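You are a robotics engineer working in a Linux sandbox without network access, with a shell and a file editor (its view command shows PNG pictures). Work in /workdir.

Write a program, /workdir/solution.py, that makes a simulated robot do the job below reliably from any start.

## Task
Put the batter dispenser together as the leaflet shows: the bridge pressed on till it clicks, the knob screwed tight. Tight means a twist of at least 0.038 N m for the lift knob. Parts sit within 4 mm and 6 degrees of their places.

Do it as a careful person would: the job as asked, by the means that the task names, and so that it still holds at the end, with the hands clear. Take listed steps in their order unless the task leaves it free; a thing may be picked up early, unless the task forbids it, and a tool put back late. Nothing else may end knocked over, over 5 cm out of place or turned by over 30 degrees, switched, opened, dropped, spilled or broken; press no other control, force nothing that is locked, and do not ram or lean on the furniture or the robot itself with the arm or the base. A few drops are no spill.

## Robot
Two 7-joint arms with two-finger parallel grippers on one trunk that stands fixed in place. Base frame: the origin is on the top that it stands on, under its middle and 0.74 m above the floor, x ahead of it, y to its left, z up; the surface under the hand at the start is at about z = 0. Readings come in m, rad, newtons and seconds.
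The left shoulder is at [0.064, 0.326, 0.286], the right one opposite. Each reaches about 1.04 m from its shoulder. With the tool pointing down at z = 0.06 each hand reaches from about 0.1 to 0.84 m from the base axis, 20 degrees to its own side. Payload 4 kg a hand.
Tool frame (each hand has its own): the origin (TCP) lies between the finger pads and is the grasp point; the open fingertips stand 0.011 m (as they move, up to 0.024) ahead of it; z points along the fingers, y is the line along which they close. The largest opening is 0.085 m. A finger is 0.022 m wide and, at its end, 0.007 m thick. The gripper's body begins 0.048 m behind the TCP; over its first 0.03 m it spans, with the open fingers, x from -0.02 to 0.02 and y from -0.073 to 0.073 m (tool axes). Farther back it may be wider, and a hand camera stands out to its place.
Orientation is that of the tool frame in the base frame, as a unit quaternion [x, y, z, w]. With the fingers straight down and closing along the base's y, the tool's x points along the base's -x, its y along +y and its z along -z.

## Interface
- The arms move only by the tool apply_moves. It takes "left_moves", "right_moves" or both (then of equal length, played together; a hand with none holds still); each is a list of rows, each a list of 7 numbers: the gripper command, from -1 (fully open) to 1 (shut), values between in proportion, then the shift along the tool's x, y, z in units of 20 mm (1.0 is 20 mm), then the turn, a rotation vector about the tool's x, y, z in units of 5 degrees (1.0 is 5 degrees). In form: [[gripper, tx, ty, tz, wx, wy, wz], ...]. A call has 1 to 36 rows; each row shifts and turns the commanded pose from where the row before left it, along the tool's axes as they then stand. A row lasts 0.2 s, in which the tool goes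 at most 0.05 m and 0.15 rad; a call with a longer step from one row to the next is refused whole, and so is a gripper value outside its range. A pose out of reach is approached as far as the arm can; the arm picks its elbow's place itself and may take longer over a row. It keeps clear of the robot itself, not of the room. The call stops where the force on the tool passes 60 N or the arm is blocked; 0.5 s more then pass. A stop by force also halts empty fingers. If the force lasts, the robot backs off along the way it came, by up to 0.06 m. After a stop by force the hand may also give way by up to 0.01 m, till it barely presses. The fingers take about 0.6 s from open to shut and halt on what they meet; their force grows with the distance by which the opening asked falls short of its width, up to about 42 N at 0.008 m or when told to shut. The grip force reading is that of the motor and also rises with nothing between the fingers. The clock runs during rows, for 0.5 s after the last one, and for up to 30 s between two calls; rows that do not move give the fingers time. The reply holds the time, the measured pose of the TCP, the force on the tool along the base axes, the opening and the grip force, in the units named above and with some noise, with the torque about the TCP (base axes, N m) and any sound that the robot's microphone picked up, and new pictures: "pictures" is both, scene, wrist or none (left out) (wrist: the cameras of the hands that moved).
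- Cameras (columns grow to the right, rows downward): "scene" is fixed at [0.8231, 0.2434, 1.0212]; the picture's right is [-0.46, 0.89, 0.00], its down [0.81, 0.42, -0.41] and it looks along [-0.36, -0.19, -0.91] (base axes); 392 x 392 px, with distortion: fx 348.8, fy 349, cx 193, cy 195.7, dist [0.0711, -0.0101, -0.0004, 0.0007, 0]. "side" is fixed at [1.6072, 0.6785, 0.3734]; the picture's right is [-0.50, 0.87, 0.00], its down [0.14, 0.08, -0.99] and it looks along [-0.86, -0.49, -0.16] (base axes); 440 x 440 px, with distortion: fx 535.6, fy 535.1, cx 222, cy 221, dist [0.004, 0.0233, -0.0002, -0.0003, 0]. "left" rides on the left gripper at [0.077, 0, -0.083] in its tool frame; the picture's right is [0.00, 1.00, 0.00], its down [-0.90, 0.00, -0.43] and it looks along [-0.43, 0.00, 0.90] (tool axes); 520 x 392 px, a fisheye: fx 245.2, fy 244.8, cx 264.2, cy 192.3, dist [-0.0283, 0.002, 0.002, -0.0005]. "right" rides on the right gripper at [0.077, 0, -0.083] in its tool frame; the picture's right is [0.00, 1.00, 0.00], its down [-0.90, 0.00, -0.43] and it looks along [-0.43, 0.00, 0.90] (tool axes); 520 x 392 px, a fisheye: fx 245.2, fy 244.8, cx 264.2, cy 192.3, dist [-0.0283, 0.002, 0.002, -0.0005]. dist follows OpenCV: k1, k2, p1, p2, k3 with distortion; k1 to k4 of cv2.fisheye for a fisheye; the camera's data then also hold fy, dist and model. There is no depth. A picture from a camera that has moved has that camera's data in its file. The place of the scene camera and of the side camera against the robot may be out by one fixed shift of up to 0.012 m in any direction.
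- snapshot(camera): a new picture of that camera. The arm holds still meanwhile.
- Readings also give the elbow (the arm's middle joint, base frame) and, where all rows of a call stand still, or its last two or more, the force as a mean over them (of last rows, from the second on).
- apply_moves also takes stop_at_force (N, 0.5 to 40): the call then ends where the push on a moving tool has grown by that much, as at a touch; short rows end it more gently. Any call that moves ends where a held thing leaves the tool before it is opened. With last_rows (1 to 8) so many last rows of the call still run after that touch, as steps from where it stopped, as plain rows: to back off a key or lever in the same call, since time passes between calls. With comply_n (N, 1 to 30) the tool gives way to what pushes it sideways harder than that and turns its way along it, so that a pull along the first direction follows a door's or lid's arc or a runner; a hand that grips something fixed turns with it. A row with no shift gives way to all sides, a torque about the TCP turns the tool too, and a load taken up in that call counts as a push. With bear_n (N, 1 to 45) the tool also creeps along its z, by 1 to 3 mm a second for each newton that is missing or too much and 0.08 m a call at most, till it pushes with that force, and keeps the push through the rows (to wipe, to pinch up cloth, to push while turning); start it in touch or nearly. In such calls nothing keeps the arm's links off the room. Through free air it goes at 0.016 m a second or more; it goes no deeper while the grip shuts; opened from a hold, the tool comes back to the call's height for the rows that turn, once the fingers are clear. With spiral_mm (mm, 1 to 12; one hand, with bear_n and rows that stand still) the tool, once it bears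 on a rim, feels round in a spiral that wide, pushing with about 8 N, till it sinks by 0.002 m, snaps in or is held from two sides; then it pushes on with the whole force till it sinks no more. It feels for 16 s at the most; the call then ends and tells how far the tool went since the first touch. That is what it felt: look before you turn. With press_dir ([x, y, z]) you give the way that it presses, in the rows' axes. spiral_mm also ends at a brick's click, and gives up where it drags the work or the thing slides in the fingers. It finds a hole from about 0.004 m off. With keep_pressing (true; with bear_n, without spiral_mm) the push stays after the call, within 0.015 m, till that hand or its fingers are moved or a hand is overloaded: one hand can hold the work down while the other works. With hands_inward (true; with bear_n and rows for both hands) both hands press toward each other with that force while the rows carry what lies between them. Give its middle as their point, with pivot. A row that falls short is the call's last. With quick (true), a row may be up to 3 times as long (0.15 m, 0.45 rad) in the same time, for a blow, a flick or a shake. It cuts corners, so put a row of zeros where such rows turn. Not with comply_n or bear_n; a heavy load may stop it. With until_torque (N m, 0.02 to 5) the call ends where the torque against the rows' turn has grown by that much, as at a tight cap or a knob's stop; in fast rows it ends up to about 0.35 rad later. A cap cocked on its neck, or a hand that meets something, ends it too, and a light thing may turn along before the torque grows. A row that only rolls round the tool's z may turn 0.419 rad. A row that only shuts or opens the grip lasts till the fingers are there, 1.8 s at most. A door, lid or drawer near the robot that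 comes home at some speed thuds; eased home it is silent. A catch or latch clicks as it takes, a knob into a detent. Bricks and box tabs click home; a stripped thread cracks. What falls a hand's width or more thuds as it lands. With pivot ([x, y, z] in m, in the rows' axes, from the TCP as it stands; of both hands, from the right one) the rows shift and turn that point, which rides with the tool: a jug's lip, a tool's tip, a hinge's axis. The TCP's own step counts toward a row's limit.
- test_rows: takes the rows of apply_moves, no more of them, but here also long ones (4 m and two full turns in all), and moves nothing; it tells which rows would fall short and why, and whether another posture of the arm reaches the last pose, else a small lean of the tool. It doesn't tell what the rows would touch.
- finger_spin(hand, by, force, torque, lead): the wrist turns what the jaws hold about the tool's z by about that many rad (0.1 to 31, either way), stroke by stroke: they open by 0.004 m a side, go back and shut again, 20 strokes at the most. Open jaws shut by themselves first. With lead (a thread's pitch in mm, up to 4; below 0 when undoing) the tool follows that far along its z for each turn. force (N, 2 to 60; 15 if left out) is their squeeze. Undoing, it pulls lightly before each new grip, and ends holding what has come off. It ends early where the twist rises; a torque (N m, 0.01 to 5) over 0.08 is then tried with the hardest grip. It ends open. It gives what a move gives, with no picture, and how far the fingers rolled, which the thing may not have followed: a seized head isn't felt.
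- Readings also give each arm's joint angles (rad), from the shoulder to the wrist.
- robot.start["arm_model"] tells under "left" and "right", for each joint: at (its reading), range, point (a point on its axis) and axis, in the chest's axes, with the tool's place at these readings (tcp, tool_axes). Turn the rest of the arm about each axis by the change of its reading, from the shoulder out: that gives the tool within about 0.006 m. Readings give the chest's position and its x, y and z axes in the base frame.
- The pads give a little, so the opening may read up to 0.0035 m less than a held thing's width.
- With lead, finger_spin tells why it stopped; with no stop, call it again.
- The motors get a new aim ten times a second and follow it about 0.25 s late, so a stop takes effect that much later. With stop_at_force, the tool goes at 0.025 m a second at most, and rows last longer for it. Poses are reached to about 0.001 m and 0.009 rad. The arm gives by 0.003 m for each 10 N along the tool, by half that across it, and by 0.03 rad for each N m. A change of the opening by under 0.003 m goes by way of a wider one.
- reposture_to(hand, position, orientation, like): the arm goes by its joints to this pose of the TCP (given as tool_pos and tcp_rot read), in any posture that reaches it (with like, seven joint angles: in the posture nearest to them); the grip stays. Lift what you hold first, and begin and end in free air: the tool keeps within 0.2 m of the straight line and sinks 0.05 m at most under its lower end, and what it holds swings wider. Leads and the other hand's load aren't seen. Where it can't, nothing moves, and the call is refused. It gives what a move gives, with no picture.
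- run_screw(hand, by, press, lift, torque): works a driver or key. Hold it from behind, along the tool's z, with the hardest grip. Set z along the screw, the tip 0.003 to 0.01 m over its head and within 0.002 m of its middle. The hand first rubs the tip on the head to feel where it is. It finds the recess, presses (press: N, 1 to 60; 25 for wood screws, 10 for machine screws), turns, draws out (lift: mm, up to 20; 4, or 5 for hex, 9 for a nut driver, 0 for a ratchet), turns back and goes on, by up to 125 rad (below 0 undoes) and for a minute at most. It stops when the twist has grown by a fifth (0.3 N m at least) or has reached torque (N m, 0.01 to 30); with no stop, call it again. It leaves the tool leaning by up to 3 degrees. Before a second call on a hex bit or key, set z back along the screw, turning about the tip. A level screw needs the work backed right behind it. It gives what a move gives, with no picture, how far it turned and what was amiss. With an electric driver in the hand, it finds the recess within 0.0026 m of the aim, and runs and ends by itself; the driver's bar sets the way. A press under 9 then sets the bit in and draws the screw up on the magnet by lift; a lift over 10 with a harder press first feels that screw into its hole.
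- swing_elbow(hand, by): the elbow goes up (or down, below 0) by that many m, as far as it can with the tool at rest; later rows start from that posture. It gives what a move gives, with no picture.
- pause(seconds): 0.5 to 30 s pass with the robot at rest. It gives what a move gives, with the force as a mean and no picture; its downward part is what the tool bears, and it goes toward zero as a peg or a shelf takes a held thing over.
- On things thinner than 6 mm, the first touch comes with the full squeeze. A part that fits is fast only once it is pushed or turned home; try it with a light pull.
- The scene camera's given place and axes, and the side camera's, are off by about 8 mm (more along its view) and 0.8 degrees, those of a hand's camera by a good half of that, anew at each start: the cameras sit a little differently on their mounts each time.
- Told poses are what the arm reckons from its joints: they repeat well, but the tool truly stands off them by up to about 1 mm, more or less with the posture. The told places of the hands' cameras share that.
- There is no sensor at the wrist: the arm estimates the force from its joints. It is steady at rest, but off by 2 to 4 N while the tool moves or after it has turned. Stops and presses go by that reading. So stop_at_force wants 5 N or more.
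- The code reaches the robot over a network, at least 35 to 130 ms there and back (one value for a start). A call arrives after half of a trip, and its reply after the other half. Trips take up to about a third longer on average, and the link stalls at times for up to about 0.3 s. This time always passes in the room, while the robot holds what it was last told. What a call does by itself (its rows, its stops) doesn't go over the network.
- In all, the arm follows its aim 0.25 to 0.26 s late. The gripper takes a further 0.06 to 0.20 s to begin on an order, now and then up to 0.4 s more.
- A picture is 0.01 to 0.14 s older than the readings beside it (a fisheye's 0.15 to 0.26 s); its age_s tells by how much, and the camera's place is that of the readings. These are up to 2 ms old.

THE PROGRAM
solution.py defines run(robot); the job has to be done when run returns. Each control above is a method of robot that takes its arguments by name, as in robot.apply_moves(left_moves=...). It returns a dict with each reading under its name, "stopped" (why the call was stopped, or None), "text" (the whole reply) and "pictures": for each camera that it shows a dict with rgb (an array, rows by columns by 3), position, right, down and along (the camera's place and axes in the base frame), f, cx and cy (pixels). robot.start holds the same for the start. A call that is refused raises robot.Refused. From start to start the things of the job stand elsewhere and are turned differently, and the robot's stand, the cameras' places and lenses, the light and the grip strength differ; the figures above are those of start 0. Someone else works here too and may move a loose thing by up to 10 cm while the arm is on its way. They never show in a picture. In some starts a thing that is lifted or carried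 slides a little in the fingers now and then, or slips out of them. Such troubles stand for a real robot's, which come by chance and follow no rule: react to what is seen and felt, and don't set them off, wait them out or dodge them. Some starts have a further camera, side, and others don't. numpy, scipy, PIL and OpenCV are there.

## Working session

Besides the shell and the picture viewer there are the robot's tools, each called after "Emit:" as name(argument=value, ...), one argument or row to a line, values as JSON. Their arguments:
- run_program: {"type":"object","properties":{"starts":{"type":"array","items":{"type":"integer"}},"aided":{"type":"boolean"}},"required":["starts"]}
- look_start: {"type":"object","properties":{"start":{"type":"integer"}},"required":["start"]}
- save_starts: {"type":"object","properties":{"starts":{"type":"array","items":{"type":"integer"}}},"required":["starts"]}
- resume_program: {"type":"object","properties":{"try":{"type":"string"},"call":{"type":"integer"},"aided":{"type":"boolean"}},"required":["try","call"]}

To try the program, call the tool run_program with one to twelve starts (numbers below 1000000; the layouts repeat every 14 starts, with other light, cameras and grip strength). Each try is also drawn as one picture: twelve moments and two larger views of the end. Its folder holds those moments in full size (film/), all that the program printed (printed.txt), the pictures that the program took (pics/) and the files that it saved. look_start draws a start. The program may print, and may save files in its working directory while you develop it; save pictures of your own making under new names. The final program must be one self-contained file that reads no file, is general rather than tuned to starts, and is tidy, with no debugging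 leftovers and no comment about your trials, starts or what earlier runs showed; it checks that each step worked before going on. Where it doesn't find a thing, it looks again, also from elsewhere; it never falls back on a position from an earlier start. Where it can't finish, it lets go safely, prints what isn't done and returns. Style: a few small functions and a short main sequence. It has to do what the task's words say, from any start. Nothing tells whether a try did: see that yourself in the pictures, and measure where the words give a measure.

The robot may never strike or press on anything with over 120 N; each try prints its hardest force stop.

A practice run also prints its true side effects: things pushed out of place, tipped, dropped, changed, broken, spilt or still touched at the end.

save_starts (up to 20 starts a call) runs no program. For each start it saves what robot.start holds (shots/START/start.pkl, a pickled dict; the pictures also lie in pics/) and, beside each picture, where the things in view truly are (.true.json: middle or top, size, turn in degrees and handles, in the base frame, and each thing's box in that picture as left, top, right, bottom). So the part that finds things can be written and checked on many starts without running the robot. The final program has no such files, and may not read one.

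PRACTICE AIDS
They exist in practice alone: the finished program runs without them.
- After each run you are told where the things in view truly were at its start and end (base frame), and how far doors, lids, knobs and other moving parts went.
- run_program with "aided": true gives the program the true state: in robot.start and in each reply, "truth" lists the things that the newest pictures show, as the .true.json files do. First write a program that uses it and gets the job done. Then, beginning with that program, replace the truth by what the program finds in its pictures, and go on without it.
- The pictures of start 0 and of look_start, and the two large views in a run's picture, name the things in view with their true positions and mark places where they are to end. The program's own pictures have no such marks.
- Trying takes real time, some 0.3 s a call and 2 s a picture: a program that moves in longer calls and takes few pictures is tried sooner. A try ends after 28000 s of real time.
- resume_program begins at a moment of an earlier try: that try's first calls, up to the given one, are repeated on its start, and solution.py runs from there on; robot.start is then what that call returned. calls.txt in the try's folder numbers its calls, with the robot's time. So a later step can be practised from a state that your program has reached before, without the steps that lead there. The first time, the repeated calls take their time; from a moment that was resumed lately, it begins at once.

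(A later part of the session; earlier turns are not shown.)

```bash
cd /workdir; cat dev/p2.py
```

```text
# ------------------------------------------------------------------ vision

def sample(image, pixels, outside=0.0):
    pixels = pixels.astype(np.float32)
    return cv2.remap(image, pixels[..., 0], pixels[..., 1], cv2.INTER_LINEAR, borderValue=(outside,) * 3)


def chroma(image):
    return image / (image.sum(-1, keepdims=True) + 1e-3) - 1 / 3


class View:
    """One picture of a hand camera, with a mask of the pixels that the hand does not cover."""

    def __init__(self, hand, picture):
        self.hand, self.lens, self.tool = hand, picture, hand.pose
        axes = np.array([picture["right"], picture["down"], picture["along"]]).T
        self.told = pose(picture["position"], Rotation.from_matrix(axes).as_rotvec())
        self.image = cv2.GaussianBlur(picture["rgb"].astype(np.float32), (0, 0), 0.7)
        rows, columns = np.indices(self.image.shape[:2])
        self.clear = np.uint8((np.hypot(columns - picture["cx"], rows - picture["cy"]) < 0.98 * picture["f"]))
        self.clear[:3] = self.clear[-3:] = 0
        self.grain = 2 + 2 * np.median(norm(np.diff(self.image, axis=1), axis=2)[self.clear[:, 1:] > 0])
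        y = hand.read("grip_width") / 2
        for side in (-1, 1):
            for corners in ([(y, 0.024), (y + 0.008, 0.024), (y, -0.020), (y + 0.016, -0.020)],
                            [(y, -0.016), (y + 0.022, -0.012), (0.005, -0.055), (0.075, -0.055)],
                            [(0, -0.045), (0.075, -0.055), (0, -0.080), (0.075, -0.080)]):
                points = [(x * (0.012 if z > -0.03 else 0.022), side * v, z) for v, z in corners for x in (-1, 1)]
                self.clear = self.without(carry(self.tool, np.array(points)), self.clear)
        self.free = self.clear        # less what the hand holds

    def camera(self, change=np.zeros(6)):
        mount = self.hand.mount + change
        return self.told @ pose(mount[:3], mount[3:])

    def project(self, points, camera=None):
        camera = self.camera() if camera is None else camera
        p = (points - camera[:3, 3]) @ camera[:3, :3]
        angle = np.arctan2(np.hypot(p[..., 0], p[..., 1]), p[..., 2])
        radius = angle * np.polyval([*self.lens["dist"][::-1], 1], angle ** 2)
        return unit(p[..., :2]) * radius[..., None] * [self.lens["f"], self.lens["fy"]] + [self.lens["cx"], self.lens["cy"]]

    def without(self, points, mask):
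        """The mask less what a body with these corner points covers."""
        hull = cv2.convexHull(np.int32(self.project(points).round()))
        return cv2.polylines(cv2.fillConvexPoly(mask.copy(), hull, 0), [hull], True, 0, 3)

    def slopes(self, pixels, normals, offsets):
        """How steeply the colour changes across each edge sample, at these offsets from it."""
        spots = pixels[:, None] + offsets[:, None] * normals[:, None]
        step = 0.5 * normals[:, None]
        return norm(sample(self.image, spots + step) - sample(self.image, spots - step), axis=2) / self.grain


def ground(middle, half, step):
    return np.stack(np.meshgrid(*(c + np.arange(-half, half + step / 2, step) for c in middle[:2]), [0.0], indexing="ij"), -1)[:, :, 0]


def top_view(views, grid):
    """For each view: the chroma at the grid's points, and how well the view shows them."""
    colours, weights = [], []
    for view in views:
        pixels, sight = view.project(grid), view.camera()[:3, 3] - grid
        colours.append(chroma(sample(view.image, pixels)))
        weights.append(sample(view.clear, pixels) * np.maximum(sight[..., 2], 0) / norm(sight, axis=-1) ** 2)
    return np.array(colours), np.array(weights)


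def bare_colour(views):
    """The chroma of the table: the commonest tint in front of the robot that is not grey."""
    colours, weights = top_view(views, ground([0.3, 0], 0.25, 0.01))
    tints = colours[(weights > 0) & (norm(colours, axis=-1) > 0.04)]
    return np.median(tints[unit(tints) @ unit(np.median(tints, axis=0)) > 0.9], axis=0)


def cover(views, grid, table):
    """For each view: how unlike the bare table the grid's points look (0 to 1), and the weight of that."""
    colours, weights = top_view(views, grid)
    return np.clip(1.8 - 2.5 * colours @ table / (table @ table), 0, 1), weights


def outlines(part, rest, views, table, middle, half, count):
    """The poses at which the outline of the part, so resting, best matches what covers the table, best first."""
    step = 0.004
    points = carry(rest, part.edges()[:, 0])
    rest = pose(-points.mean(0) * [1, 1, 0] * (lean(rest) > 0)) @ rest
    grid = ground(middle, half + 0.12, step) + Z * np.median(points[:, 2])
    covered, weights = cover(views, grid, table)
    covered = np.float32(((covered * weights).sum(0) + 0.05) / (weights.sum(0) + 0.1))
    patch = ground([0, 0], 0.152, step)
    yaws = np.arange(0, 2 * np.pi, np.pi / 24 if has_heading(part, rest) else 7)
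    scores = []
    for yaw in yaws:
        inside = np.float32(part.hides(spin(yaw) @ rest, patch))
        blurred, wider = (cv2.dilate(inside, cv2.getStructuringElement(cv2.MORPH_ELLIPSE, (n, n)))
                          for n in ((3, 7) if part.thin else (5, 13)))
        around = wider - blurred
        scores.append(cv2.filter2D(covered, -1, inside / inside.sum() - (3 if part.thin else 1) * around / around.sum()))
    best, choice = np.max(scores, 0), np.argmax(scores, 0)
    best[abs(grid - middle)[..., :2].max(-1) > half] = -1
    found = []
    for _ in range(count):
        cell = np.unravel_index(best.argmax(), best.shape)
        found.append((best[cell], pose(grid[cell] * [1, 1, 0], Z * yaws[choice[cell]]) @ rest))
        best[norm(grid - grid[cell], axis=-1) < 0.05] = -1
    return found


def has_heading(part, T):
    """Whether a turn about the vertical changes how the part looks."""
    return len(part.spins) < 3 or abs(T[2, 2]) < 0.8


def trace(view, layers, T, spread, mask):
    """The visible edge samples of layered parts at pose T: pixels, normals, and the pixel shift per unknown."""
    camera, rows = view.camera(), []
    for part, place in layers[::-1]:
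        eye = carry(inv(T @ place), camera[:3, 3])
        edges = part.edges(eye)
        points = carry(place, edges[:, 0])
        shown = part.shows(edges, eye) & (sample(mask, view.project(carry(T, points))[None])[0] > 0)
        rows.append(np.stack([points, points + 1e-4 * edges[:, 1] @ place[:3, :3].T], 1)[shown])
        mask = view.without(carry(T, points), mask)
    points = np.concatenate(rows)
    pixels, ahead = np.moveaxis(view.project(carry(T, points)), 1, 0)
    normals = unit(ahead - pixels)[:, ::-1] * [1, -1]
    shifts = [view.project(carry(T @ pose(d[:3], d[3:6]), points[:, 0]), view.camera(d[6:])) - pixels
              for d in 1e-3 * np.diag(spread)[spread > 0]]
    return pixels, normals, 1e3 * np.einsum("knj,nj->nk", shifts, normals)


def fit(views, layers, T, spread, carried=False):
    """Moves a pose till the parts' edges lie on those of the pictures.

    spread tells how far off it may be: its shift and turn, then (to calibrate) those of the camera.
    A carried pose is one in the tool frame. Gives the pose and the share of edges that were found.
    """
    attitude = pose(rotation=turn(T))
    T, layers = pose(T[:3, 3]), [(part, attitude @ place) for part, place in layers]
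    spread = np.pad(np.array(spread, float), (0, 12 - len(spread)))
    total, random = np.zeros(np.count_nonzero(spread)), np.random.default_rng(0)
    for stage, reach in enumerate((16, 8, 2.5, 2, 1.5, 1.5)):
        offsets = np.arange(-reach, reach + 0.1, 0.5)
        slopes, shifts = [], []
        for view in views:
            pixels, normals, shift = trace(view, layers, view.tool @ T if carried else T, spread,
                                           view.clear if carried else view.free)
            if len(pixels):
                slopes.append(view.slopes(pixels, normals, offsets))
                shifts.append(shift)
        if sum(map(len, slopes)) < 12:
            return T @ attitude, 0.0
        slopes, shifts = np.concatenate(slopes), np.concatenate(shifts)
        if stage < 2:
            step = best_trial(slopes, shifts, total, 0.3 ** stage, random)
        else:
            step, share = least_squares(slopes, shifts, total, offsets)
        total += step
        change = np.zeros(12)
        change[spread > 0] = step * spread[spread > 0]
        T = T @ pose(change[:3], change[3:6])
        views[0].hand.mount += change[6:]
    return T @ attitude, share


def best_trial(slopes, shifts, total, width, random):
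    """The step, out of ever narrower random draws, that puts the most edge under the samples."""
    strength = np.float32(slopes ** 2 / (slopes ** 2 + 4))
    best, scatter = np.zeros(len(total)), width * np.eye(len(total))
    for blur in (2.5, 1.5, 1):
        soft = cv2.GaussianBlur(strength, (0, 1), blur)
        trials = best + np.r_[[0 * best], random.normal(size=(1500, len(best))) @ scatter]
        columns = np.clip(2 * trials @ shifts.T + slopes.shape[1] / 2, 0, slopes.shape[1] - 1).astype(int)
        merit = soft[np.arange(len(soft)), columns].mean(1) - 0.004 * ((total + trials) ** 2).sum(1)
        ranked = trials[np.argsort(-merit)]
        best, scatter = ranked[0], np.linalg.cholesky(np.cov(ranked[:60].T) + 1e-6 * np.eye(len(best))).T
    return best


def least_squares(slopes, shifts, total, offsets):
    """The step that draws each sample to its nearest edge, and the share of samples that lie on one."""
    before, here, after = slopes[:, :-2], slopes[:, 1:-1], slopes[:, 2:]
    places = offsets[1:-1] + 0.25 * (before - after) / np.minimum(before - 2 * here + after, -1e-6)
    weights = ((here >= before) & (here > after)) * np.clip(here - 0.7, 0, 2) / 2 / (1 + (2.5 * places / offsets[-1]) ** 2)
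    nearest = np.arange(len(slopes)), weights.argmax(1)
    weight, place = weights[nearest], places[nearest]
    step = np.linalg.solve(shifts.T @ (shifts * weight[:, None]) + np.eye(len(total)), shifts.T @ (weight * place) - total)
    return step, float(np.mean(weight > 0.1))
```

```bash
cd /workdir; sed -n 1,300p dev/p3.py
```

```text
# ------------------------------------------------------------------- bench

class Bench:
    """The two hands, and what is known about the things on the table."""

    def __init__(self, robot):
        self.hands = [Hand(robot, "left"), Hand(robot, "right")]
        self.at = {}
        self.riders = {STAND: {}, BLOCK: {part: pose(place) for part, place in ON_BLOCK.items()}}
        self.missing = {}             # things to be looked for, and about where they were last
        self.fallen = set()
        self.setbacks = 0
        self.random = np.random.default_rng(0)
        self.table = self.clutter = None

    def other(self, hand):
        return self.hands[hand is self.hands[0]]

    def holder(self):
        return next((hand for hand in self.hands if hand.load), None)

    def carrier(self, part):
        return next((base for base, riders in self.riders.items() if part in riders), part)

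    def forget(self, part):
        for places in (self.at, self.missing, *self.riders.values()):
            places.pop(part, None)

    def where(self, part):
        base = self.carrier(part)
        return self.at[base] @ self.riders.get(base, {}).get(part, pose())

    def layers(self, thing):
        return [(thing, pose()), *self.riders.get(thing, {}).items()]

    def points(self, *without):
        """Points on the trunk and on the things that have been found; the mounted rod is never in the way."""
        return np.concatenate([TRUNK, *(carry(T @ place, part.edges()[:, 0]) for thing, T in self.at.items()
                                        for part, place in self.layers(thing)
                                        if part not in without and (thing, part) != (STAND, ROD))])

    def search(self, thing, views, middle=(0.45, 0, 0), half=0.6):
        """The best match of a thing within a square of the table, and the share of its edges that were found."""
        starts = [(score - 0.2 * (lean(rest) > 3), T) for rest in (thing.rests if thing in self.fallen else [pose()])
                  for score, T in outlines(thing, rest, views, self.table, middle, half, 5)]
        starts += [(score, T @ alias) for score, T in starts for alias in thing.aliases]
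        fits = [(score, *fit(views, self.layers(thing), T, leeway(thing, T, 0.008))) for score, T in starts]
        return max(fits, key=lambda f: 0.5 * f[0] + f[2])[1:]

    def search_near(self, part, views, guesses):
        """The best match of a part that may lie askew on other things, near one of some poses."""
        shakes = self.random.normal(size=(8, 6)) * [0.016, 0.016, 0.004, 0.06, 0.06, 0.15] * (np.arange(8) > 0)[:, None]
        starts = [pose(shake[:3]) @ T @ pose(rotation=shake[3:]) for T in guesses for shake in shakes]
        return max((fit(views, self.layers(part), T, [0.008, 0.008, 0.004, 0.06, 0.06, 0.15 * has_heading(part, T)])
                    for T in starts), key=lambda f: f[1])

    def locate(self, thing, views):
        """Updates a thing's pose from close views, also if it has been moved; gives how far it went."""
        before = self.at[thing]
        T, share = fit(views, self.layers(thing), before, leeway(thing, before, 0.003))
        if share < 0.85:
            T, share = clearly_better((T, share), self.search(thing, views, before[:3, 3], 0.14))
        note("locate", thing, T, share)
        if share < 0.55:
            self.missing[thing] = before
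            raise Trouble(f"the {thing.name} is not where it was")
        self.at[thing] = T
        return norm((T - before)[:3, 3]) + 0.1 * norm((T - before)[:3, 2])

    def survey(self):
        """Pictures of the whole table, with both arms parked afterwards."""
        views = []
        for hand in self.hands:
            hand.rise(0.32)
            for yaw, tilt in ((2.1, 0), (0, 0), (0, 0.7), (-1.6, 0.3)):
                hand.swing(tool([0.38 + 0.1 * tilt, (0.22 + 0.12 * tilt) * hand.side, 0.5], yaw * hand.side, tilt))
                views.append(hand.look())
            hand.park()
        self.table = bare_colour(views)
        return views

    def calibrate(self, hand):
        """Finds how the hand's camera truly sits, from views of the stand with the wrist turned four ways."""
        for _ in range(3):
            middle = carry(self.at[STAND], np.array([0, 0.015, 0.30]))
            azimuth, views = np.arctan2(*(middle - hand.shoulder)[1::-1]), []
            for angle in (-2.4, -0.8, 0.8, 2.4):
                hand.swing(hand.within_reach(tool(middle, azimuth + angle * hand.side)))
                views.append(hand.look())
            hand.mount[:] = 0
            T, share = fit(views, self.layers(STAND), self.at[STAND], [0.004, 0.004, 0, 0, 0, 0.08, 0.004, 0.004] + [0.008] * 4)
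            note("calibrate", STAND, T, share)
            if share > 0.8:
                self.at[STAND] = T
                hand.park()
                return views
            hand.mount[:] = 0
            self.at[STAND] = self.search(STAND, views[-2:])[0]
        raise Trouble("the stand was not seen well enough")

    def take_stock(self, views, things):
        """Finds the things in the views, and notes as clutter whatever else hides the table."""
        for thing in things:
            self.at[thing], share = self.search(thing, views)
            note("stock", thing, self.at[thing], share)
            if share < 0.65:
                self.missing[thing] = self.at[thing]
        grid = ground([0.45, 0], 0.8, 0.01)
        covered, weights = cover(views, grid, self.table)
        bare = ((covered < 0.5) & (weights > 0)).any(0)
        beyond = grid[0, bare[abs(grid[:, 0, 0] - 0.15) < 0.2].mean(0) < 0.3, 1]
        for hand in self.hands:
            hand.room = max(hand.room, min(abs(beyond[beyond * hand.side > 0.33]), default=0.8) - 0.095)
        cells = grid[~bare]
        cells = cells[cKDTree(self.points()[:, :2]).query(cells[:, :2])[0] > 0.035]
        self.clutter = cKDTree(np.concatenate([cells + Z * z for z in np.arange(0.02, 0.27, 0.04)]))

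    def efforts(self, hand, part, paths):
        """For each path of tool poses: how hard it is on the arm, and how close the hand comes to things."""
        body, known, costs = gripper(part.width + 0.02), cKDTree(self.points(part)), []
        margin = np.minimum(2 * body[:, 3] - 0.015, 0.03)
        for path in paths:
            cost = 1000 * ((carry(path[0], body[:, :3])[:, 2] < body[:, 3]).any() or path[0][2, 2] > 0.1)
            cost = cost or hand.strain(path[0]) + hand.strain(path[-1]) + 20 * (1 + path[0][2, 2])
            for T in path if cost < 100 else ():
                for tree, weight in ((known, 3), (self.clutter, 0.5)):
                    gaps = tree.query(carry(T, body[:, :3]), distance_upper_bound=0.1)[0] - body[:, 3]
                    cost += weight * (np.clip(1 - gaps / margin, 0, 2) ** 3).sum()
            costs.append(cost if cost < 100 else cost + 1000)
        return np.array(costs) + self.random.uniform(0, 4 * self.setbacks, len(costs))

    def easiest(self, hand, part, poses, hold, rise, back=0.0):
        """Among these poses of the part, the one that suits the hand best, with its cost."""
        costs = self.efforts(hand, part, [[T @ hold, *(backed(lifted(T @ hold, rise * f), back * f) for f in (0.3, 0.6, 1)),
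                                           lifted(T @ hold, rise)] for T in poses])
        return costs.min(), poses[costs.argmin()]

    def seat(self, hand, part, hold):
        return self.easiest(hand, part, part.alike(lifted(self.at[STAND], part.seat)), hold, max(0.06, 0.2 - part.seat))

    def rod_holds(self, hand):
        """The paths to a level grip on the rod between bridge and knob, each with its cost, best first."""
        x, y = self.where(ROD)[:2, 3]
        poses = [pads([x, y, 0.207], yaw, np.pi / 2) for yaw in ROUND]
        paths = [[lifted(backed(T, 0.10), 0.06), backed(T, 0.06), T] for T in poses]
        other_arm = cKDTree(self.other(hand).limbs(tool([x, y, 0.25], 0)))
        gaps = np.array([other_arm.query(np.concatenate([hand.limbs(T) for T in path]))[0].min() for path in paths])
        costs = self.efforts(hand, ROD, paths) + 2000 * np.maximum(0.16 - gaps, 0)
        return sorted(zip(costs, paths), key=lambda choice: choice[0])

    def spots(self, part, rest):
        """Poses of the part, so resting, on a clear place that both hands reach."""
        cells = ground([0.35, 0], 0.25, 0.01).reshape(-1, 3)
        room = cKDTree(np.r_[self.points(part), self.clutter.data][:, :2]).query(cells[:, :2])[0]
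        spot = pose(cells[np.argmax(np.minimum(room, 0.12) - 0.1 * norm(cells - [0.32, 0, 0], axis=1))])
        return [spot @ spin(yaw) @ rest @ spin(angle) for yaw in ROUND for angle in part.spins[::12]]

    def plan(self, part, spots=None):
        """The best way to take the part to its seat, or to one of some spots: cost, hand, hold and the part's pose."""
        choices, place, screwing = [], self.where(part), part is KNOB and not spots
        for hand in self.hands:
            extra = hand.parked + (max(0, self.rod_holds(self.other(hand))[0][0] - 20) if screwing else 0)
            for hold in part.holds(place)[:1 if screwing else None]:
                cost, T = self.easiest(hand, part, part.alike(place), hold, part.pull, 0.08)
                cost += (self.easiest(hand, part, spots, hold, 0.08) if spots else self.seat(hand, part, hold))[0]
                choices.append((cost + extra, hand, hold, T))
        note("plan", part, choices)
        return min(choices, key=lambda choice: choice[0])


def clearly_better(first, second):
    """Of two fits, the second only if it explains the pictures clearly better."""
    return second if second[1] > first[1] + 0.05 else first


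def leeway(thing, T, shift):
    """How far off the pose of a thing on the table may be."""
    return [shift, shift, 0.004 * (thing is HOPPER), 0, 0, 20 * shift * has_heading(thing, T)]


# ----------------------------------------------------------------- looking

def flanking_views(hand, T, height=0.32):
    """Two pictures from either side of a tool pose."""
    ahead = unit(T[:3, 0] * [1, 1, 0])
    first, second = (hand.within_reach(pose(side * np.cross(Z, ahead) - 0.03 * ahead + 0.01 * Z) @ T) for side in (-0.06, 0.06))
    hand.travel(first, height)
    views = [hand.look()]
    hand.move(second)
    return views + [hand.look()]


def overhead_views(bench, T):
    """Two pictures from above a place, by an empty hand that reaches it."""
    hand = min(bench.hands, key=lambda hand: norm(T[:2, 3] - hand.shoulder[:2]) + 0.25 * hand.parked)
    bench.other(hand).park()
    hand.rise(0.32)
    hand.grip(0.085)
    azimuth = np.arctan2(*(T[:3, 3] - hand.shoulder)[1::-1])
    return flanking_views(hand, tool([*T[:2, 3], 0.31], azimuth + 0.5 * bench.random.normal() * bool(bench.setbacks)))


def in_hand(hand, views):
    """Corrects the hold by what the views show; the held part is then masked out of them."""
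    middle = pose(0.012 * Z)
    layers = [(hand.load, inv(hand.hold @ middle))]
    T, share = clearly_better(*(fit(views, layers, middle, [x, 0.001, z, 0.005, tilt, 0.005], carried=True)
                                for x, z, tilt in ((0.001, 0.0003, 0.008), (0.004, 0.004, 0.08))))
    hand.hold = inv(T @ layers[0][1])
    note("in hand", hand.load, views[-1].tool @ inv(hand.hold), share, T)
    for view in views:
        view.free = view.without(carry(view.tool @ inv(hand.hold), hand.load.edges()[:, 0]), view.clear)


def refine(bench, views, part, spread, shape=None):
    """Refits a part that is on the stand; gives the share of its edges that were found."""
    T, share = fit(views, [(shape or part, pose())], bench.where(part), spread)
    note("refine", part, T, share)
    if share > 0.5:
        bench.riders[STAND][part] = inv(bench.at[STAND]) @ T
    return share


def on_seat(bench, thing, T):
    off = inv(lifted(bench.at[STAND], thing.seat)) @ T
    return thing in ORDER and norm(off[:3, 3]) < 0.006 and lean(off) < 0.08


def find(bench, thing, placed=False):
    """Looks where a thing has got to: on its seat, under where it was last, and then all over the table."""
    last = bench.missing[thing]
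    views = overhead_views(bench, last)
    seats = thing.alike(lifted(bench.at[STAND], thing.seat)) if thing in ORDER and norm((last - bench.at[STAND])[:2, 3]) < 0.12 else []
    T, share = last, 0
    if seats:
        seats = [min(seats, key=lambda U: norm(turn(inv(last) @ U)))]
        T, share = fit(views, bench.layers(thing), seats[0], [0.001, 0.001, 0.002, 0.012, 0.012, 0.02 * has_heading(thing, pose())])
        note("seat", thing, T, share)
    if share < (0.62 if placed else 0.8):
        bench.fallen.add(thing)
        far = bench.search(thing, views, last[:3, 3], 0.2)
        note("far", thing, *far)
        below = [pose([*last[:2, 3], z], Z * heading(last)) for z in (0, 0.012, 0.026)]
        near = bench.search_near(thing, views, [far[0], *seats, *below])
        note("near", thing, *near)
        T, share = clearly_better(clearly_better((T, share), far), near)
    if share < 0.62:
        T, share = bench.search(thing, views + bench.survey())
        note("anywhere", thing, T, share)
    if share < 0.55:
        raise Trouble(f"the {thing.name} was not found")
    bench.forget(thing)
    if on_seat(bench, thing, T) and (placed or thing in (HOOP, HOPPER, ROD, SPRING)):
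        bench.riders[STAND][thing] = inv(bench.at[STAND]) @ T
    else:
        bench.at[thing] = T


# ---------------------------------------------------------------- handling

def approach(bench, part, spots):
    """Brings an open hand round the part, looking at it on the way; gives the hand."""
    thing = bench.carrier(part)
    for _ in range(4):
        hand, hold, T = bench.plan(part, spots)[1:]
        bench.other(hand).park()
        hand.grip(0.085)
        hand.travel(backed(T @ hold, 0.10))
        for back in (0.10, 0.05):
            hand.move(backed(T @ hold, back), stop_at_force=10)
            if bench.locate(thing, [hand.look()]) > 0.025:
                break
            T = min(part.alike(bench.where(part)), key=lambda U: norm(turn(inv(T) @ U)))
        else:
            hand.grip(part.width + 0.025)
            if not hand.move(T @ hold, 0.005, stop_at_force=7) or norm((hand.pose - T @ hold)[:3, 3]) < 0.002:
                hand.settle(T @ hold)
                hand.hold = hold
                return hand
            bench.setbacks += 1
        hand.move(backed(hand.pose, 0.05))
    raise Trouble(f"the hand did not get to the {part.name}")


def fetch(bench, part, spots=None):
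    """Picks the part up and lifts it clear; gives the hand that holds it."""
    hand = approach(bench, part, spots)
    width = hand.grip(0)
    note("gripped", part, hand)
    bench.forget(part)
    if abs(width - part.width) > 0.0035:
        raise Trouble(f"the fingers missed the {part.name}")
    hand.load, hand.said = part, ""
    hand.move(lifted(hand.pose, part.pull), 0.01)
    hand.move(hand.within_reach(backed(hand.pose, 0.06)))
    return hand
```

```bash
cd /workdir; sed -n 300,600p dev/p3.py; cat dev/tail.py; cat dev/dv; cat dev/off.py; cat dev/t13.py
```

```text
def centred(goal, T, height=0.0):
    """The goal, moved level onto the point at this height on the axis of T."""
    return pose((carry(T, Z * height) - goal[:3, 3]) * [1, 1, 0]) @ goal


def lower(hand, target):
    """Goes down to just under the target or till it touches; gives the height that is left."""
    if hand.pose[2, 3] < target[2, 3] + 0.05 or not hand.move(lifted(target, 0.045), 0.005, stop_at_force=6):
        hand.move(lifted(target, -0.003), 0.0015, stop_at_force=5)
    return hand.pose[2, 3] - target[2, 3]


def set_down(hand, goal, slack):
    """Lowers the held part to within slack of the goal, trying a little to each side wherever it is stopped."""
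    across = hand.pose[:3, 1]
    for x, y in ((0, 0), (1, 0), (-1, 0), (0, 1), (0, -1), (2, 0), (-2, 0)):
        nudged = pose(0.0015 * (x * np.cross(Z, across) + y * across)) @ goal
        if x or y:
            hand.move(lifted(hand.pose, 0.005))
        hand.move(lifted(nudged @ hand.hold, hand.pose[2, 3] - (nudged @ hand.hold)[2, 3]))
        if lower(hand, nudged @ hand.hold) < slack:
            note("down", hand.load, hand, nudged @ hand.hold)
            return nudged
        note("stuck", hand.load, hand, nudged @ hand.hold)
    raise Trouble(f"the {hand.load.name} does not go in")


def press(hand, force):
    """Presses the held part down, feeling round a little for the way in."""
    hand.play([pose()] * 8, bear_n=force, spiral_mm=2.5, press_dir=(-hand.pose[2, :3]).tolist())
    note("pressed", hand.load, hand)


def let_go(hand):
    hand.load = None
    hand.grip(float(hand.read("grip_width")) + 0.02)
    hand.move(lifted(hand.pose, 0.06), 0.01)


def put_down(bench, hand, spots):
    """Sets the held part on the table in whichever of these poses is easiest."""
    part = hand.load
    spot = bench.easiest(hand, part, spots, hand.hold, 0.08)[1]
    hand.travel(lifted(spot @ hand.hold, 0.05), 0.31 + abs(hand.hold[2, 3]))
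    lower(hand, spot @ hand.hold)
    note("put", part, hand, spot @ hand.hold)
    let_go(hand)
    bench.at[part] = spot


def arrange(bench, part):
    """Sets the part down afresh, a step more upright each time, till a hand can take it to its seat."""
    for _ in range(3):
        tipped = lean(bench.where(part))
        if (tipped < 0.7 or part in (HOPPER, ROD)) and bench.plan(part)[0] < 100:
            return
        spots = bench.spots(part, [rest for rest in part.rests if rest is part.rests[0] or lean(rest) < tipped - 0.7][-1])
        put_down(bench, fetch(bench, part, spots), spots)


# ---------------------------------------------------------------- mounting

def aim(bench, hand):
    """Carries the held part to above its place; gives its pose when mounted, and views of that place."""
    part = hand.load
    clear = 0.255 if ROD in bench.riders[STAND] else 0.2
    for _ in range(3):
        goal = bench.seat(hand, part, hand.hold)[1]
        if part is KNOB:
            goal = goal @ spin(hand.side * hand.posture(goal @ hand.hold)[6] + 2.5)
        hover, height, before = lifted(goal, clear - part.seat) @ hand.hold, 0.31 + hand.hold[2, 3], bench.at[STAND]
        if hover[2, 2] > -0.5:  # the camera of a level hand cannot see the stand below it
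            hand.travel(hand.within_reach(hover), height)
            in_hand(hand, [hand.look()])
            return goal, []
        views = flanking_views(hand, hover, height)
        in_hand(hand, views)
        if bench.locate(STAND, views) < 0.02:
            return bench.at[STAND] @ inv(before) @ goal, views
    raise Trouble("the stand does not stay in place")


def over_tip(bench, hand, goal, views):
    """Brings the held part just over the rod's tip; gives its pose when it stands on the tip."""
    if refine(bench, views, ROD, [0.0003, 0.0003, 0.0005, 0.012, 0.012], TIP) < 0.5:
        raise Trouble("the rod's tip was not seen")
    start = lifted(centred(goal, bench.where(ROD), 0.176), 0.233 - goal[2, 3])
    hand.move(lifted(start, 0.012) @ hand.hold)
    hand.settle(lifted(start, 0.008) @ hand.hold)
    return start


def snap_on(hand):
    for force in (12, 16, 20):
        if "snap" not in hand.said:
            press(hand, force)
    if "snap" not in hand.said:
        raise Trouble("the bridge did not click")


def steady_rod(bench, helper):
    """Takes the rod in a level grip above the bridge, so that it cannot turn."""
    helper.grip(0.05)
    far, near, T = bench.rod_holds(helper)[0][1]
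    helper.swing(far)
    helper.move(near, stop_at_force=10)
    refine(bench, [helper.look()], BRIDGE, [0.001, 0.001, 0.0005, 0, 0, 0.01])
    T = centred(T @ pose(0.012 * Z), bench.where(BRIDGE), 0.027) @ pose(-0.012 * Z)
    helper.grip(0.03)
    helper.move(T, 0.005, stop_at_force=8)
    helper.settle(T)
    width = helper.grip(0)
    note("gripped", ROD, helper)
    if abs(width - ROD.width) > 0.003:
        raise Trouble("the second hand missed the rod")


def start_thread(hand):
    """Turns the knob under light pressure till a light pull shows that it is on the thread."""
    for attempt in range(3):
        if attempt:
            hand.play([spin(-0.25)] * 20)
            press(hand, 9)
        hand.play([spin(0.25)] * 20, bear_n=6)
        note("rolled", KNOB, hand)
        down = hand.pose
        hand.play([pose()] * 8, bear_n=6, press_dir=[0, 0, -1])
        note("pulled", KNOB, hand)
        caught = hand.pose[2, 3] < down[2, 3] + 0.008
        hand.play([pose()] * 10, bear_n=3)
        if caught:
            return
    raise Trouble("the thread did not catch")


def spin_until(hand, torque, angle):
    """Screws on by at most this angle; tells whether the twist rose to the torque."""
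    hand.call("finger_spin", hand=hand.name, by=angle, force=15, torque=torque, lead=1.0)
    note("spun", KNOB, hand)
    return "twist" in hand.reply["text"]


def tighten(hand):
    """Runs the knob down and makes it tight; a rod that turns in the other hand is pressed into its seat to hold."""
    for _ in range(10):
        if spin_until(hand, 0.03, 20):
            if spin_until(hand, 0.05, 0.5):
                return
            hand.grip(0.045)
            hand.play([spin(-0.25)] * 2)
            hand.grip(0)
            hand.play([spin(0.03)] * 15, bear_n=6)
    raise Failure("the knob did not get tight")


def screw(bench, hand):
    """Screws the knob, which rests on the rod's tip, tight while the other hand holds the rod."""
    helper = bench.other(hand)
    try:
        steady_rod(bench, helper)
        start_thread(hand)
        hand.load = None
        bench.riders[STAND][KNOB] = pose(Z * KNOB.seat)
        tighten(hand)
    finally:
        if helper.pose[2, 3] < 0.3:
            helper.grip(0.03)
            helper.move(backed(helper.pose, 0.06))
            helper.move(lifted(backed(helper.pose, 0.04), 0.06))
        helper.park()


def insert(bench, hand):
    """Puts the held part in its place, lets go and looks whether it sits there."""
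    part = hand.load
    goal, views = aim(bench, hand)
    if part in (HOPPER, ROD, BRIDGE):
        base = HOOP if part is HOPPER else HOPPER
        refine(bench, views, base, [0.001, 0.001, 0.001, 0.005, 0.005, 0.01 * (base is HOOP)])
        goal = centred(goal, bench.where(base), {HOPPER: 0, ROD: 0.02, BRIDGE: 0.12}[part])
    if part is KNOB:
        lower(hand, lifted(over_tip(bench, hand, goal, views), -0.003) @ hand.hold)
        note("on tip", KNOB, hand)
        screw(bench, hand)
    elif part is SPRING:
        threaded = set_down(hand, lifted(over_tip(bench, hand, goal, views), -0.025), 0.004)
        lower(hand, lifted(centred(goal, threaded), 0.013) @ hand.hold)
    elif part is BRIDGE:
        set_down(hand, lifted(over_tip(bench, hand, goal, views), -0.025), 0.004)
        set_down(hand, goal, 0.012)
        snap_on(hand)
    else:
        set_down(hand, goal, 0.0025 if part is CUP else 0.006)
    let_go(hand)
    if part is not KNOB:
        bench.missing[part] = goal
        find(bench, part, placed=True)


def recover(bench, part):
    """Draws the hands clear after a setback, and notes a part that has left the fingers as missing."""
    bench.setbacks += 1
    bench.missing.pop(STAND, None)
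    for hand in bench.hands:
        if not hand.parked and not hand.load:
            if part not in (*bench.at, *bench.missing) and bench.carrier(part) is part:
                bench.missing[part] = hand.pose @ inv(hand.hold)
            let_go(hand)
        hand.rise(0.32)


def mount(bench, part):
    """Takes a part to its place, starting over where a step fails."""
    bench.setbacks = 0
    for _ in range(10):
        try:
            for thing in list(bench.missing):
                find(bench, thing)
            if part not in bench.riders[STAND]:
                if not bench.holder():
                    arrange(bench, part)
                    fetch(bench, part)
                insert(bench, bench.holder())
            if part in bench.riders[STAND]:
                return
        except Trouble as trouble:
            print(f"Trying again: {trouble}.")
            recover(bench, part)
    raise Failure(f"the {part.name} could not be mounted")


def square_up(bench):
    """Turns the bridge, and the hopper with it, square with the stand again if the screwing has turned them."""
    for _ in range(4):
        views = overhead_views(bench, bench.at[STAND])
        refine(bench, views, BRIDGE, [0.001, 0.001, 0.0005, 0, 0, 0.05])
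        bench.locate(STAND, views)
        refine(bench, views, BRIDGE, [0.001, 0.001, 0.0005, 0, 0, 0.05])
        skew = (heading(bench.riders[STAND][BRIDGE]) + np.pi / 2) % np.pi - np.pi / 2
        say("skew", np.degrees(skew), TRUE.get("bridge"), TRUE.get("stand"))
        if abs(skew) < np.radians(2.5):
            return
        hold = pads([-0.038, 0, 0.0105 + overhang(0.3)], 0, 0.3)
        _, T, hand = min(((*bench.easiest(hand, BRIDGE, BRIDGE.alike(bench.where(BRIDGE)), hold, 0.1), hand)
                          for hand in bench.hands), key=lambda choice: choice[0] + choice[2].parked)
        bench.other(hand).park()
        hand.grip(0.035)
        hand.travel(lifted(T @ hold, 0.02))
        hand.move(T @ hold, 0.005, stop_at_force=6)
        hand.grip(0.016)
        hand.move(hand.pose @ inv(hold) @ spin(-skew) @ hold, 0.001, stop_at_force=10)
        let_go(hand)
    raise Failure("the bridge does not sit square")


def give_up(bench, reason):
    """Tells what is not done, and sets down what is held."""
    left = [part.name for part in ORDER if part not in bench.riders[STAND]]
    print(f"Not done: {reason}. Not mounted: {', '.join(left) or 'nothing'}.")
    hand = bench.holder()
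    if hand:
        put_down(bench, hand, bench.spots(hand.load, hand.load.rests[0]))


def run(robot):
    bench = Bench(robot)
    try:
        views = bench.survey()
        bench.at[STAND] = bench.search(STAND, views)[0]
        for hand in bench.hands:
            views += bench.calibrate(hand)
        bench.take_stock(views, (BLOCK, CUP, HOOP, HOPPER, BRIDGE))
        for part in ORDER:
            mount(bench, part)
        square_up(bench)
    except (Trouble, Failure, robot.Refused) as reason:
        with suppress(Trouble, robot.Refused):
            give_up(bench, reason)
    for hand in bench.hands:
        with suppress(Trouble, robot.Refused):
            hand.park()


# ======== development only ========
import pickle, time, collections
CLOCK = collections.Counter(last=time.time())
np.set_printoptions(precision=4, suppress=True, linewidth=170)
TRACE = []; DROP = []; DROPS = {}; LOG = []; TRUE = {}; TAG = ['']
NAMES = dict(stand='stand', cup='cup', bracket='hoop', hopper='hopper', rod='rod', spring='spring', bridge='bridge', knob='knob', block='block', leaflet='leaflet', pot='pot')
def _truth(r):
    for t in r.get('truth') or []:
        n = NAMES.get(t['name'].split()[-1])
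        if n: TRUE[n] = t
def true_pose(n):
    t = TRUE[n]
    return pose([*t['centre'][:2], t['foot_top_z'][0]], Z * np.radians(t['yaw'])) @ pose(Y * dict(stand=-.015, hoop=-.0175).get(n, 0))
import builtins
_out = open('dev.txt', 'w')
def say(*a): builtins.print(*a, file=_out, flush=True)
class Spy:
    def __init__(s, robot): s._r = robot; s.start = robot.start; s.Refused = robot.Refused; _truth(robot.start); s.last = None; s.n = 0
    def __getattr__(s, k):
        f = getattr(s._r, k)
        def call(**kw):
            t0 = time.time(); CLOCK['cpu'] += t0 - CLOCK['last']
            try: r = f(**kw)
            except s._r.Refused as e:
                say('   REFUSED', k, TAG[0], str(e)[:150], {a: np.round(b, 2) for a, b in kw.items() if a in ('position', 'like')}, s.last[kw.get('hand', 'left') + '_joint angles']); raise
            if k in ('apply_moves', 'reposture_to') and DROP:
                DROP[0] -= 1
                if DROP[0] == 0:
                    key = DROP[1] + '_moves'; DROP.clear(); s.n += 2
                    s._r.apply_moves(**{key: [[-1, 0, 0, 0, 0, 0, 0]]}); r = s._r.apply_moves(**{key: [[1, 0, 0, 0, 0, 0, 0]]}); say('   INJECTED DROP', r[key[:-5] + 'tool_pos'])
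            TRACE.append((s.n + 1, k, kw, {a: b for a, b in r.items() if a != 'pictures'}))
            s.n += 1; _truth(r); CLOCK['last'] = time.time(); kind = k + ' ' + ' '.join(a for a in kw if a in ('stop_at_force', 'bear_n')); CLOCK[kind] += time.time() - t0; CLOCK[kind + ' n'] += 1
            if k == 'snapshot' and kw['camera'] != 'scene':
                LOG.append((TAG[0], kw['camera'], r['pictures'][kw['camera']], {a: b for a, b in s.last.items() if a not in ('pictures', 'text')}, dict(TRUE)))
            elif k != 'snapshot':
                s.last = r
                extra = [l for l in r['text'].split('\n') if not l.startswith(('left_', 'right_', 'chest', 't:', 'left joints', 'right joints', 'stops so far', 'hardest press'))]
                if extra: say('   #%d %.0fs' % (s.n, r['t']), k, TAG[0], ' | '.join(extra)[:230])
            return r
        return call
def _err(T, part):
    n = part.name
    if n not in TRUE: return '?'
    if TRUE[n].get('tilt', 0) > 10:
        return 'ERR%s lean %.0f/%s' % ((1000 * (carry(T, Z * part.edges()[:, 0, 2].max() / 2) - TRUE[n]['centre'])).round(0), np.degrees(lean(T)), TRUE[n]['tilt'])
    U = true_pose(n); a = np.degrees(heading(T) - heading(U)); m = 360 / len(part.spins)
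    h = (TRUE[n]['foot_top_z'][1] - TRUE[n]['foot_top_z'][0]) / 2 * (part not in (STAND, HOOP, BLOCK))
    d = 1000 * (carry(T, Z * h) - carry(U, Z * h))
    return 'err(%.1f %.1f %.1f%s) tilt %.1f/%s' % (*d, ' %.1fd' % ((a + m / 2) % m - m / 2) if m > 100 else '', np.degrees(np.arccos(min(1, T[2, 2]))), TRUE[n].get('tilt'))
def note(tag, part, *a):
    TAG[0] = tag + ' ' + part.name
    if tag == 'plan':
        c = min(a[0], key=lambda c: c[0]); say('\nplan', part.name, c[1].name, 'cost %.1f tilt %.0f' % (c[0], np.degrees(np.arccos(-.99999 * c[2][2, 2]))))
    elif isinstance(a[0], Hand):
        h = a[0]; t = TRUE.get(part.name, {})
        if tag == 'gripped' and DROPS.get(part.name): DROP[:] = [DROPS[part.name].pop(0), h.name]
        say('%s %s #%d %.0fs' % (tag, part.name, SPY[0].n, h.reply['t']), h.name[0], h.read('tool_pos'), 'F', h.read('force'), 'M %.3f' % h.read('wrist_torque')[2], 'w', h.read('grip_width'), h.read('grasp_force'), 'true', t.get('centre'), t.get('foot_top_z'), t.get('yaw'), t.get('tilt'), *(('off', (1000 * (h.pose - a[1])[:3, 3]).round(1)) if len(a) > 1 else ()))
    else:
        say('%s %s #%d v%d' % (tag, part.name, SPY[0].n, len(LOG) - 1), '%.2f' % a[1], _err(a[0], part), *(('d', (1000 * (a[2][:3, 3] - Z * .012)).round(1), np.degrees(turn(a[2])).round(1)) if len(a) > 2 else ()))
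        NOTES.append((tag, part.name, len(LOG) - 1, a))
NOTES = []; SPY = []
PARTS = {p.name: p for p in (STAND, BLOCK, CUP, HOOP, HOPPER, ROD, SPRING, BRIDGE, KNOB)}
STATES = {}; STOP = None; _mount = mount
def print(*a): say('PRINT', *a); builtins.print(*a)
_recover = recover
def recover(bench, part):
    say('   truth', TRUE.get(part.name)); _recover(bench, part); say('   truth', TRUE.get(part.name))
def mount(bench, part):
    STATES[part.name] = dict(call=SPY[0].n, at={p.name: T for p, T in bench.at.items()}, riders={b.name: {p.name: T for p, T in r.items()} for b, r in bench.riders.items()},
        table=bench.table, clutter=np.array(bench.clutter.data), hands=[(h.mount.copy(), h.parked, h.command, h.room) for h in bench.hands])
    say('== %s from call %d' % (part.name, SPY[0].n))
    if part.name == STOP: raise SystemError('dev stop')
    return _mount(bench, part)
def restore(robot, run_, name):
    st = pickle.load(open('/workdir/runs/%s/states.pkl' % run_, 'rb'))[name]; robot.n = st['call']
    bench = Bench(robot); bench.at = {PARTS[n]: T for n, T in st['at'].items()}; bench.table = st['table']; bench.clutter = cKDTree(st['clutter'])
    bench.riders = {PARTS[b]: {PARTS[n]: T for n, T in r.items()} for b, r in st['riders'].items()}
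    for h, s in zip(bench.hands, st['hands']): h.mount, h.parked, h.command, h.room = s
    return bench
def resume(robot, run_, name):
    bench = restore(robot, run_, name)
    for part in ORDER[ORDER.index(PARTS[name]):]: mount(bench, part)
    square_up(bench)
    for hand in bench.hands: hand.park()
_run = run
def run(robot):
    SPY.append(Spy(robot))
    try: resume(SPY[0], *RESUME) if RESUME else _run(SPY[0])
    except Exception as e:
        import traceback; say(traceback.format_exc()[-1200:]); say({n: (t['centre'], t['foot_top_z'], t['yaw'], t.get('tilt')) for n, t in TRUE.items()})
    finally:
        say('END #%d %.0fs cpu %.0f' % (SPY[0].n, SPY[0].last['t'], CLOCK['cpu']))
        for n, o in (('log', LOG), ('notes', NOTES), ('states', STATES), ('trace', TRACE)): pickle.dump(o, open(n + '.pkl', 'wb'))
#!/bin/sh
sed 's/stopped in row \([0-9]*\) (\([a-z]*\) hand): the force on the tool changed by as much as was asked.*/TOUCH \1/' /workdir/runs/$1/dev.txt | grep -v '^$' | grep -v '^ *[~^]*$' | uniq | cut -c1-${2:-200}
"""offline helpers"""
import sys,pickle,glob,time,os
import numpy as np
src=''.join(open('/workdir/dev/'+f).read() for f in ('p1.py','p2.py','p3.py') if os.path.exists('/workdir/dev/'+f))
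open('/tmp/sol_mod.py','w').write(src); sys.path.insert(0,'/tmp'); sys.dont_write_bytecode=True
from sol_mod import *
np.set_printoptions(precision=4,suppress=True,linewidth=170)
class _R: start={}
def load(run):
    log=pickle.load(open(glob.glob(f'/workdir/runs/{run}/log.pkl')[0],'rb'))
    hands={n:Hand(_R,n) for n in('left','right')}; V=[]
    for l in log:
        h=hands[l[1]]; h.reply=l[3]; v=View(h,l[2]); v.tag=l[0]; v.reply=l[3]; v.truth=l[4]; v.extra=l[5:] ; V.append(v)
    return hands,V
def tp(v,n):
    t=v.truth[n]
    return pose([*t['centre'][:2],t['foot_top_z'][0]],Z*np.radians(t['yaw']))@pose(Y*dict(stand=-.015,hoop=-.0175).get(n,0))
def err(T,U,part=None):
    a=np.degrees(heading(T)-heading(U)); m=360/(len(part.spins) if part else 1)
    return '(%.1f %.1f %.1f %s)'%(*(1000*(T-U)[:3,3]),'%.1fd'%((a+m/2)%m-m/2) if m>100 else '')
def overlay(v,layers,T,scale=3,pad=25,mask=None,size=None):
    px,n,_=trace(v,layers,T,np.r_[1e-3,np.zeros(11)],v.clear if mask is None else mask)
    im=(255*(v.lens['rgb']/255)**.75).astype(np.uint8)
    if not len(px): px=np.array([[260,200.]])
    lo=np.maximum(px.min(0)-pad,0).astype(int); hi=(px.max(0)+pad).astype(int)
    if size:
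        c=(lo+hi)//2; r=max(hi-lo)//2; lo=c-r; hi=c+r; scale=size/(2*r)
    M=np.array([[scale,0,(.5-lo[0])*scale-.5],[0,scale,(.5-lo[1])*scale-.5]])
    im=cv2.warpAffine(im,M,(size,size) if size else tuple(int(k) for k in (hi-lo)*scale),flags=cv2.INTER_CUBIC)
    for u in px@M[:,:2].T+M[:,2]: cv2.circle(im,(int(u[0]*16),int(u[1]*16)),18,(0,255,0),-1,cv2.LINE_AA,4)
    return im
def show(ims,c=4,f='/tmp/m1.png'):
    h=max(i.shape[0] for i in ims); w=max(i.shape[1] for i in ims)
    ims=[np.pad(i,((0,h-i.shape[0]),(0,w-i.shape[1]),(0,0))) for i in ims]
    while len(ims)%c: ims.append(ims[0]*0)
    cv2.imwrite(f,np.vstack([np.hstack(ims[i:i+c]) for i in range(0,len(ims),c)])[...,::-1])
I4=np.eye(4)
import sol_mod
sol_mod.note=lambda *a:None
PARTS = {p.name: p for p in (STAND, BLOCK, CUP, HOOP, HOPPER, ROD, SPRING, BRIDGE, KNOB)}
def state(run,name):
    st = pickle.load(open('/workdir/runs/%s/states.pkl' % run, 'rb'))[name]
    b = Bench(_R); b.at = {PARTS[n]: T for n, T in st['at'].items()}; b.table = st['table']; b.clutter = cKDTree(st['clutter'])
    b.riders = {PARTS[k]: {PARTS[n]: T for n, T in r.items()} for k, r in st['riders'].items()}
    for h, s in zip(b.hands, st['hands']): h.mount, h.parked, h.command, h.room = s
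    return b
from off import *
from off import _R
run=sys.argv[1]; tr=pickle.load(open(f'/workdir/runs/{run}/trace.pkl','rb'))
for n,k,kw,r in tr:
    if k=='snapshot': continue
    side=kw.get('hand') or ('left' if 'left_moves' in kw else 'right'); h=Hand(_R,side); h.reply=r
    if len(sys.argv)>2 and not int(sys.argv[2])<=n<=int(sys.argv[3]): continue
    if len(sys.argv)==2 and abs(h.read('elbow')[1])<.355: continue
    print(n,k[:9],side[0],h.read('tool_pos').round(2),'q',h.read('joint angles').round(2),'model',h.posture(h.pose).round(2),'elbow',h.read('elbow').round(3))
```

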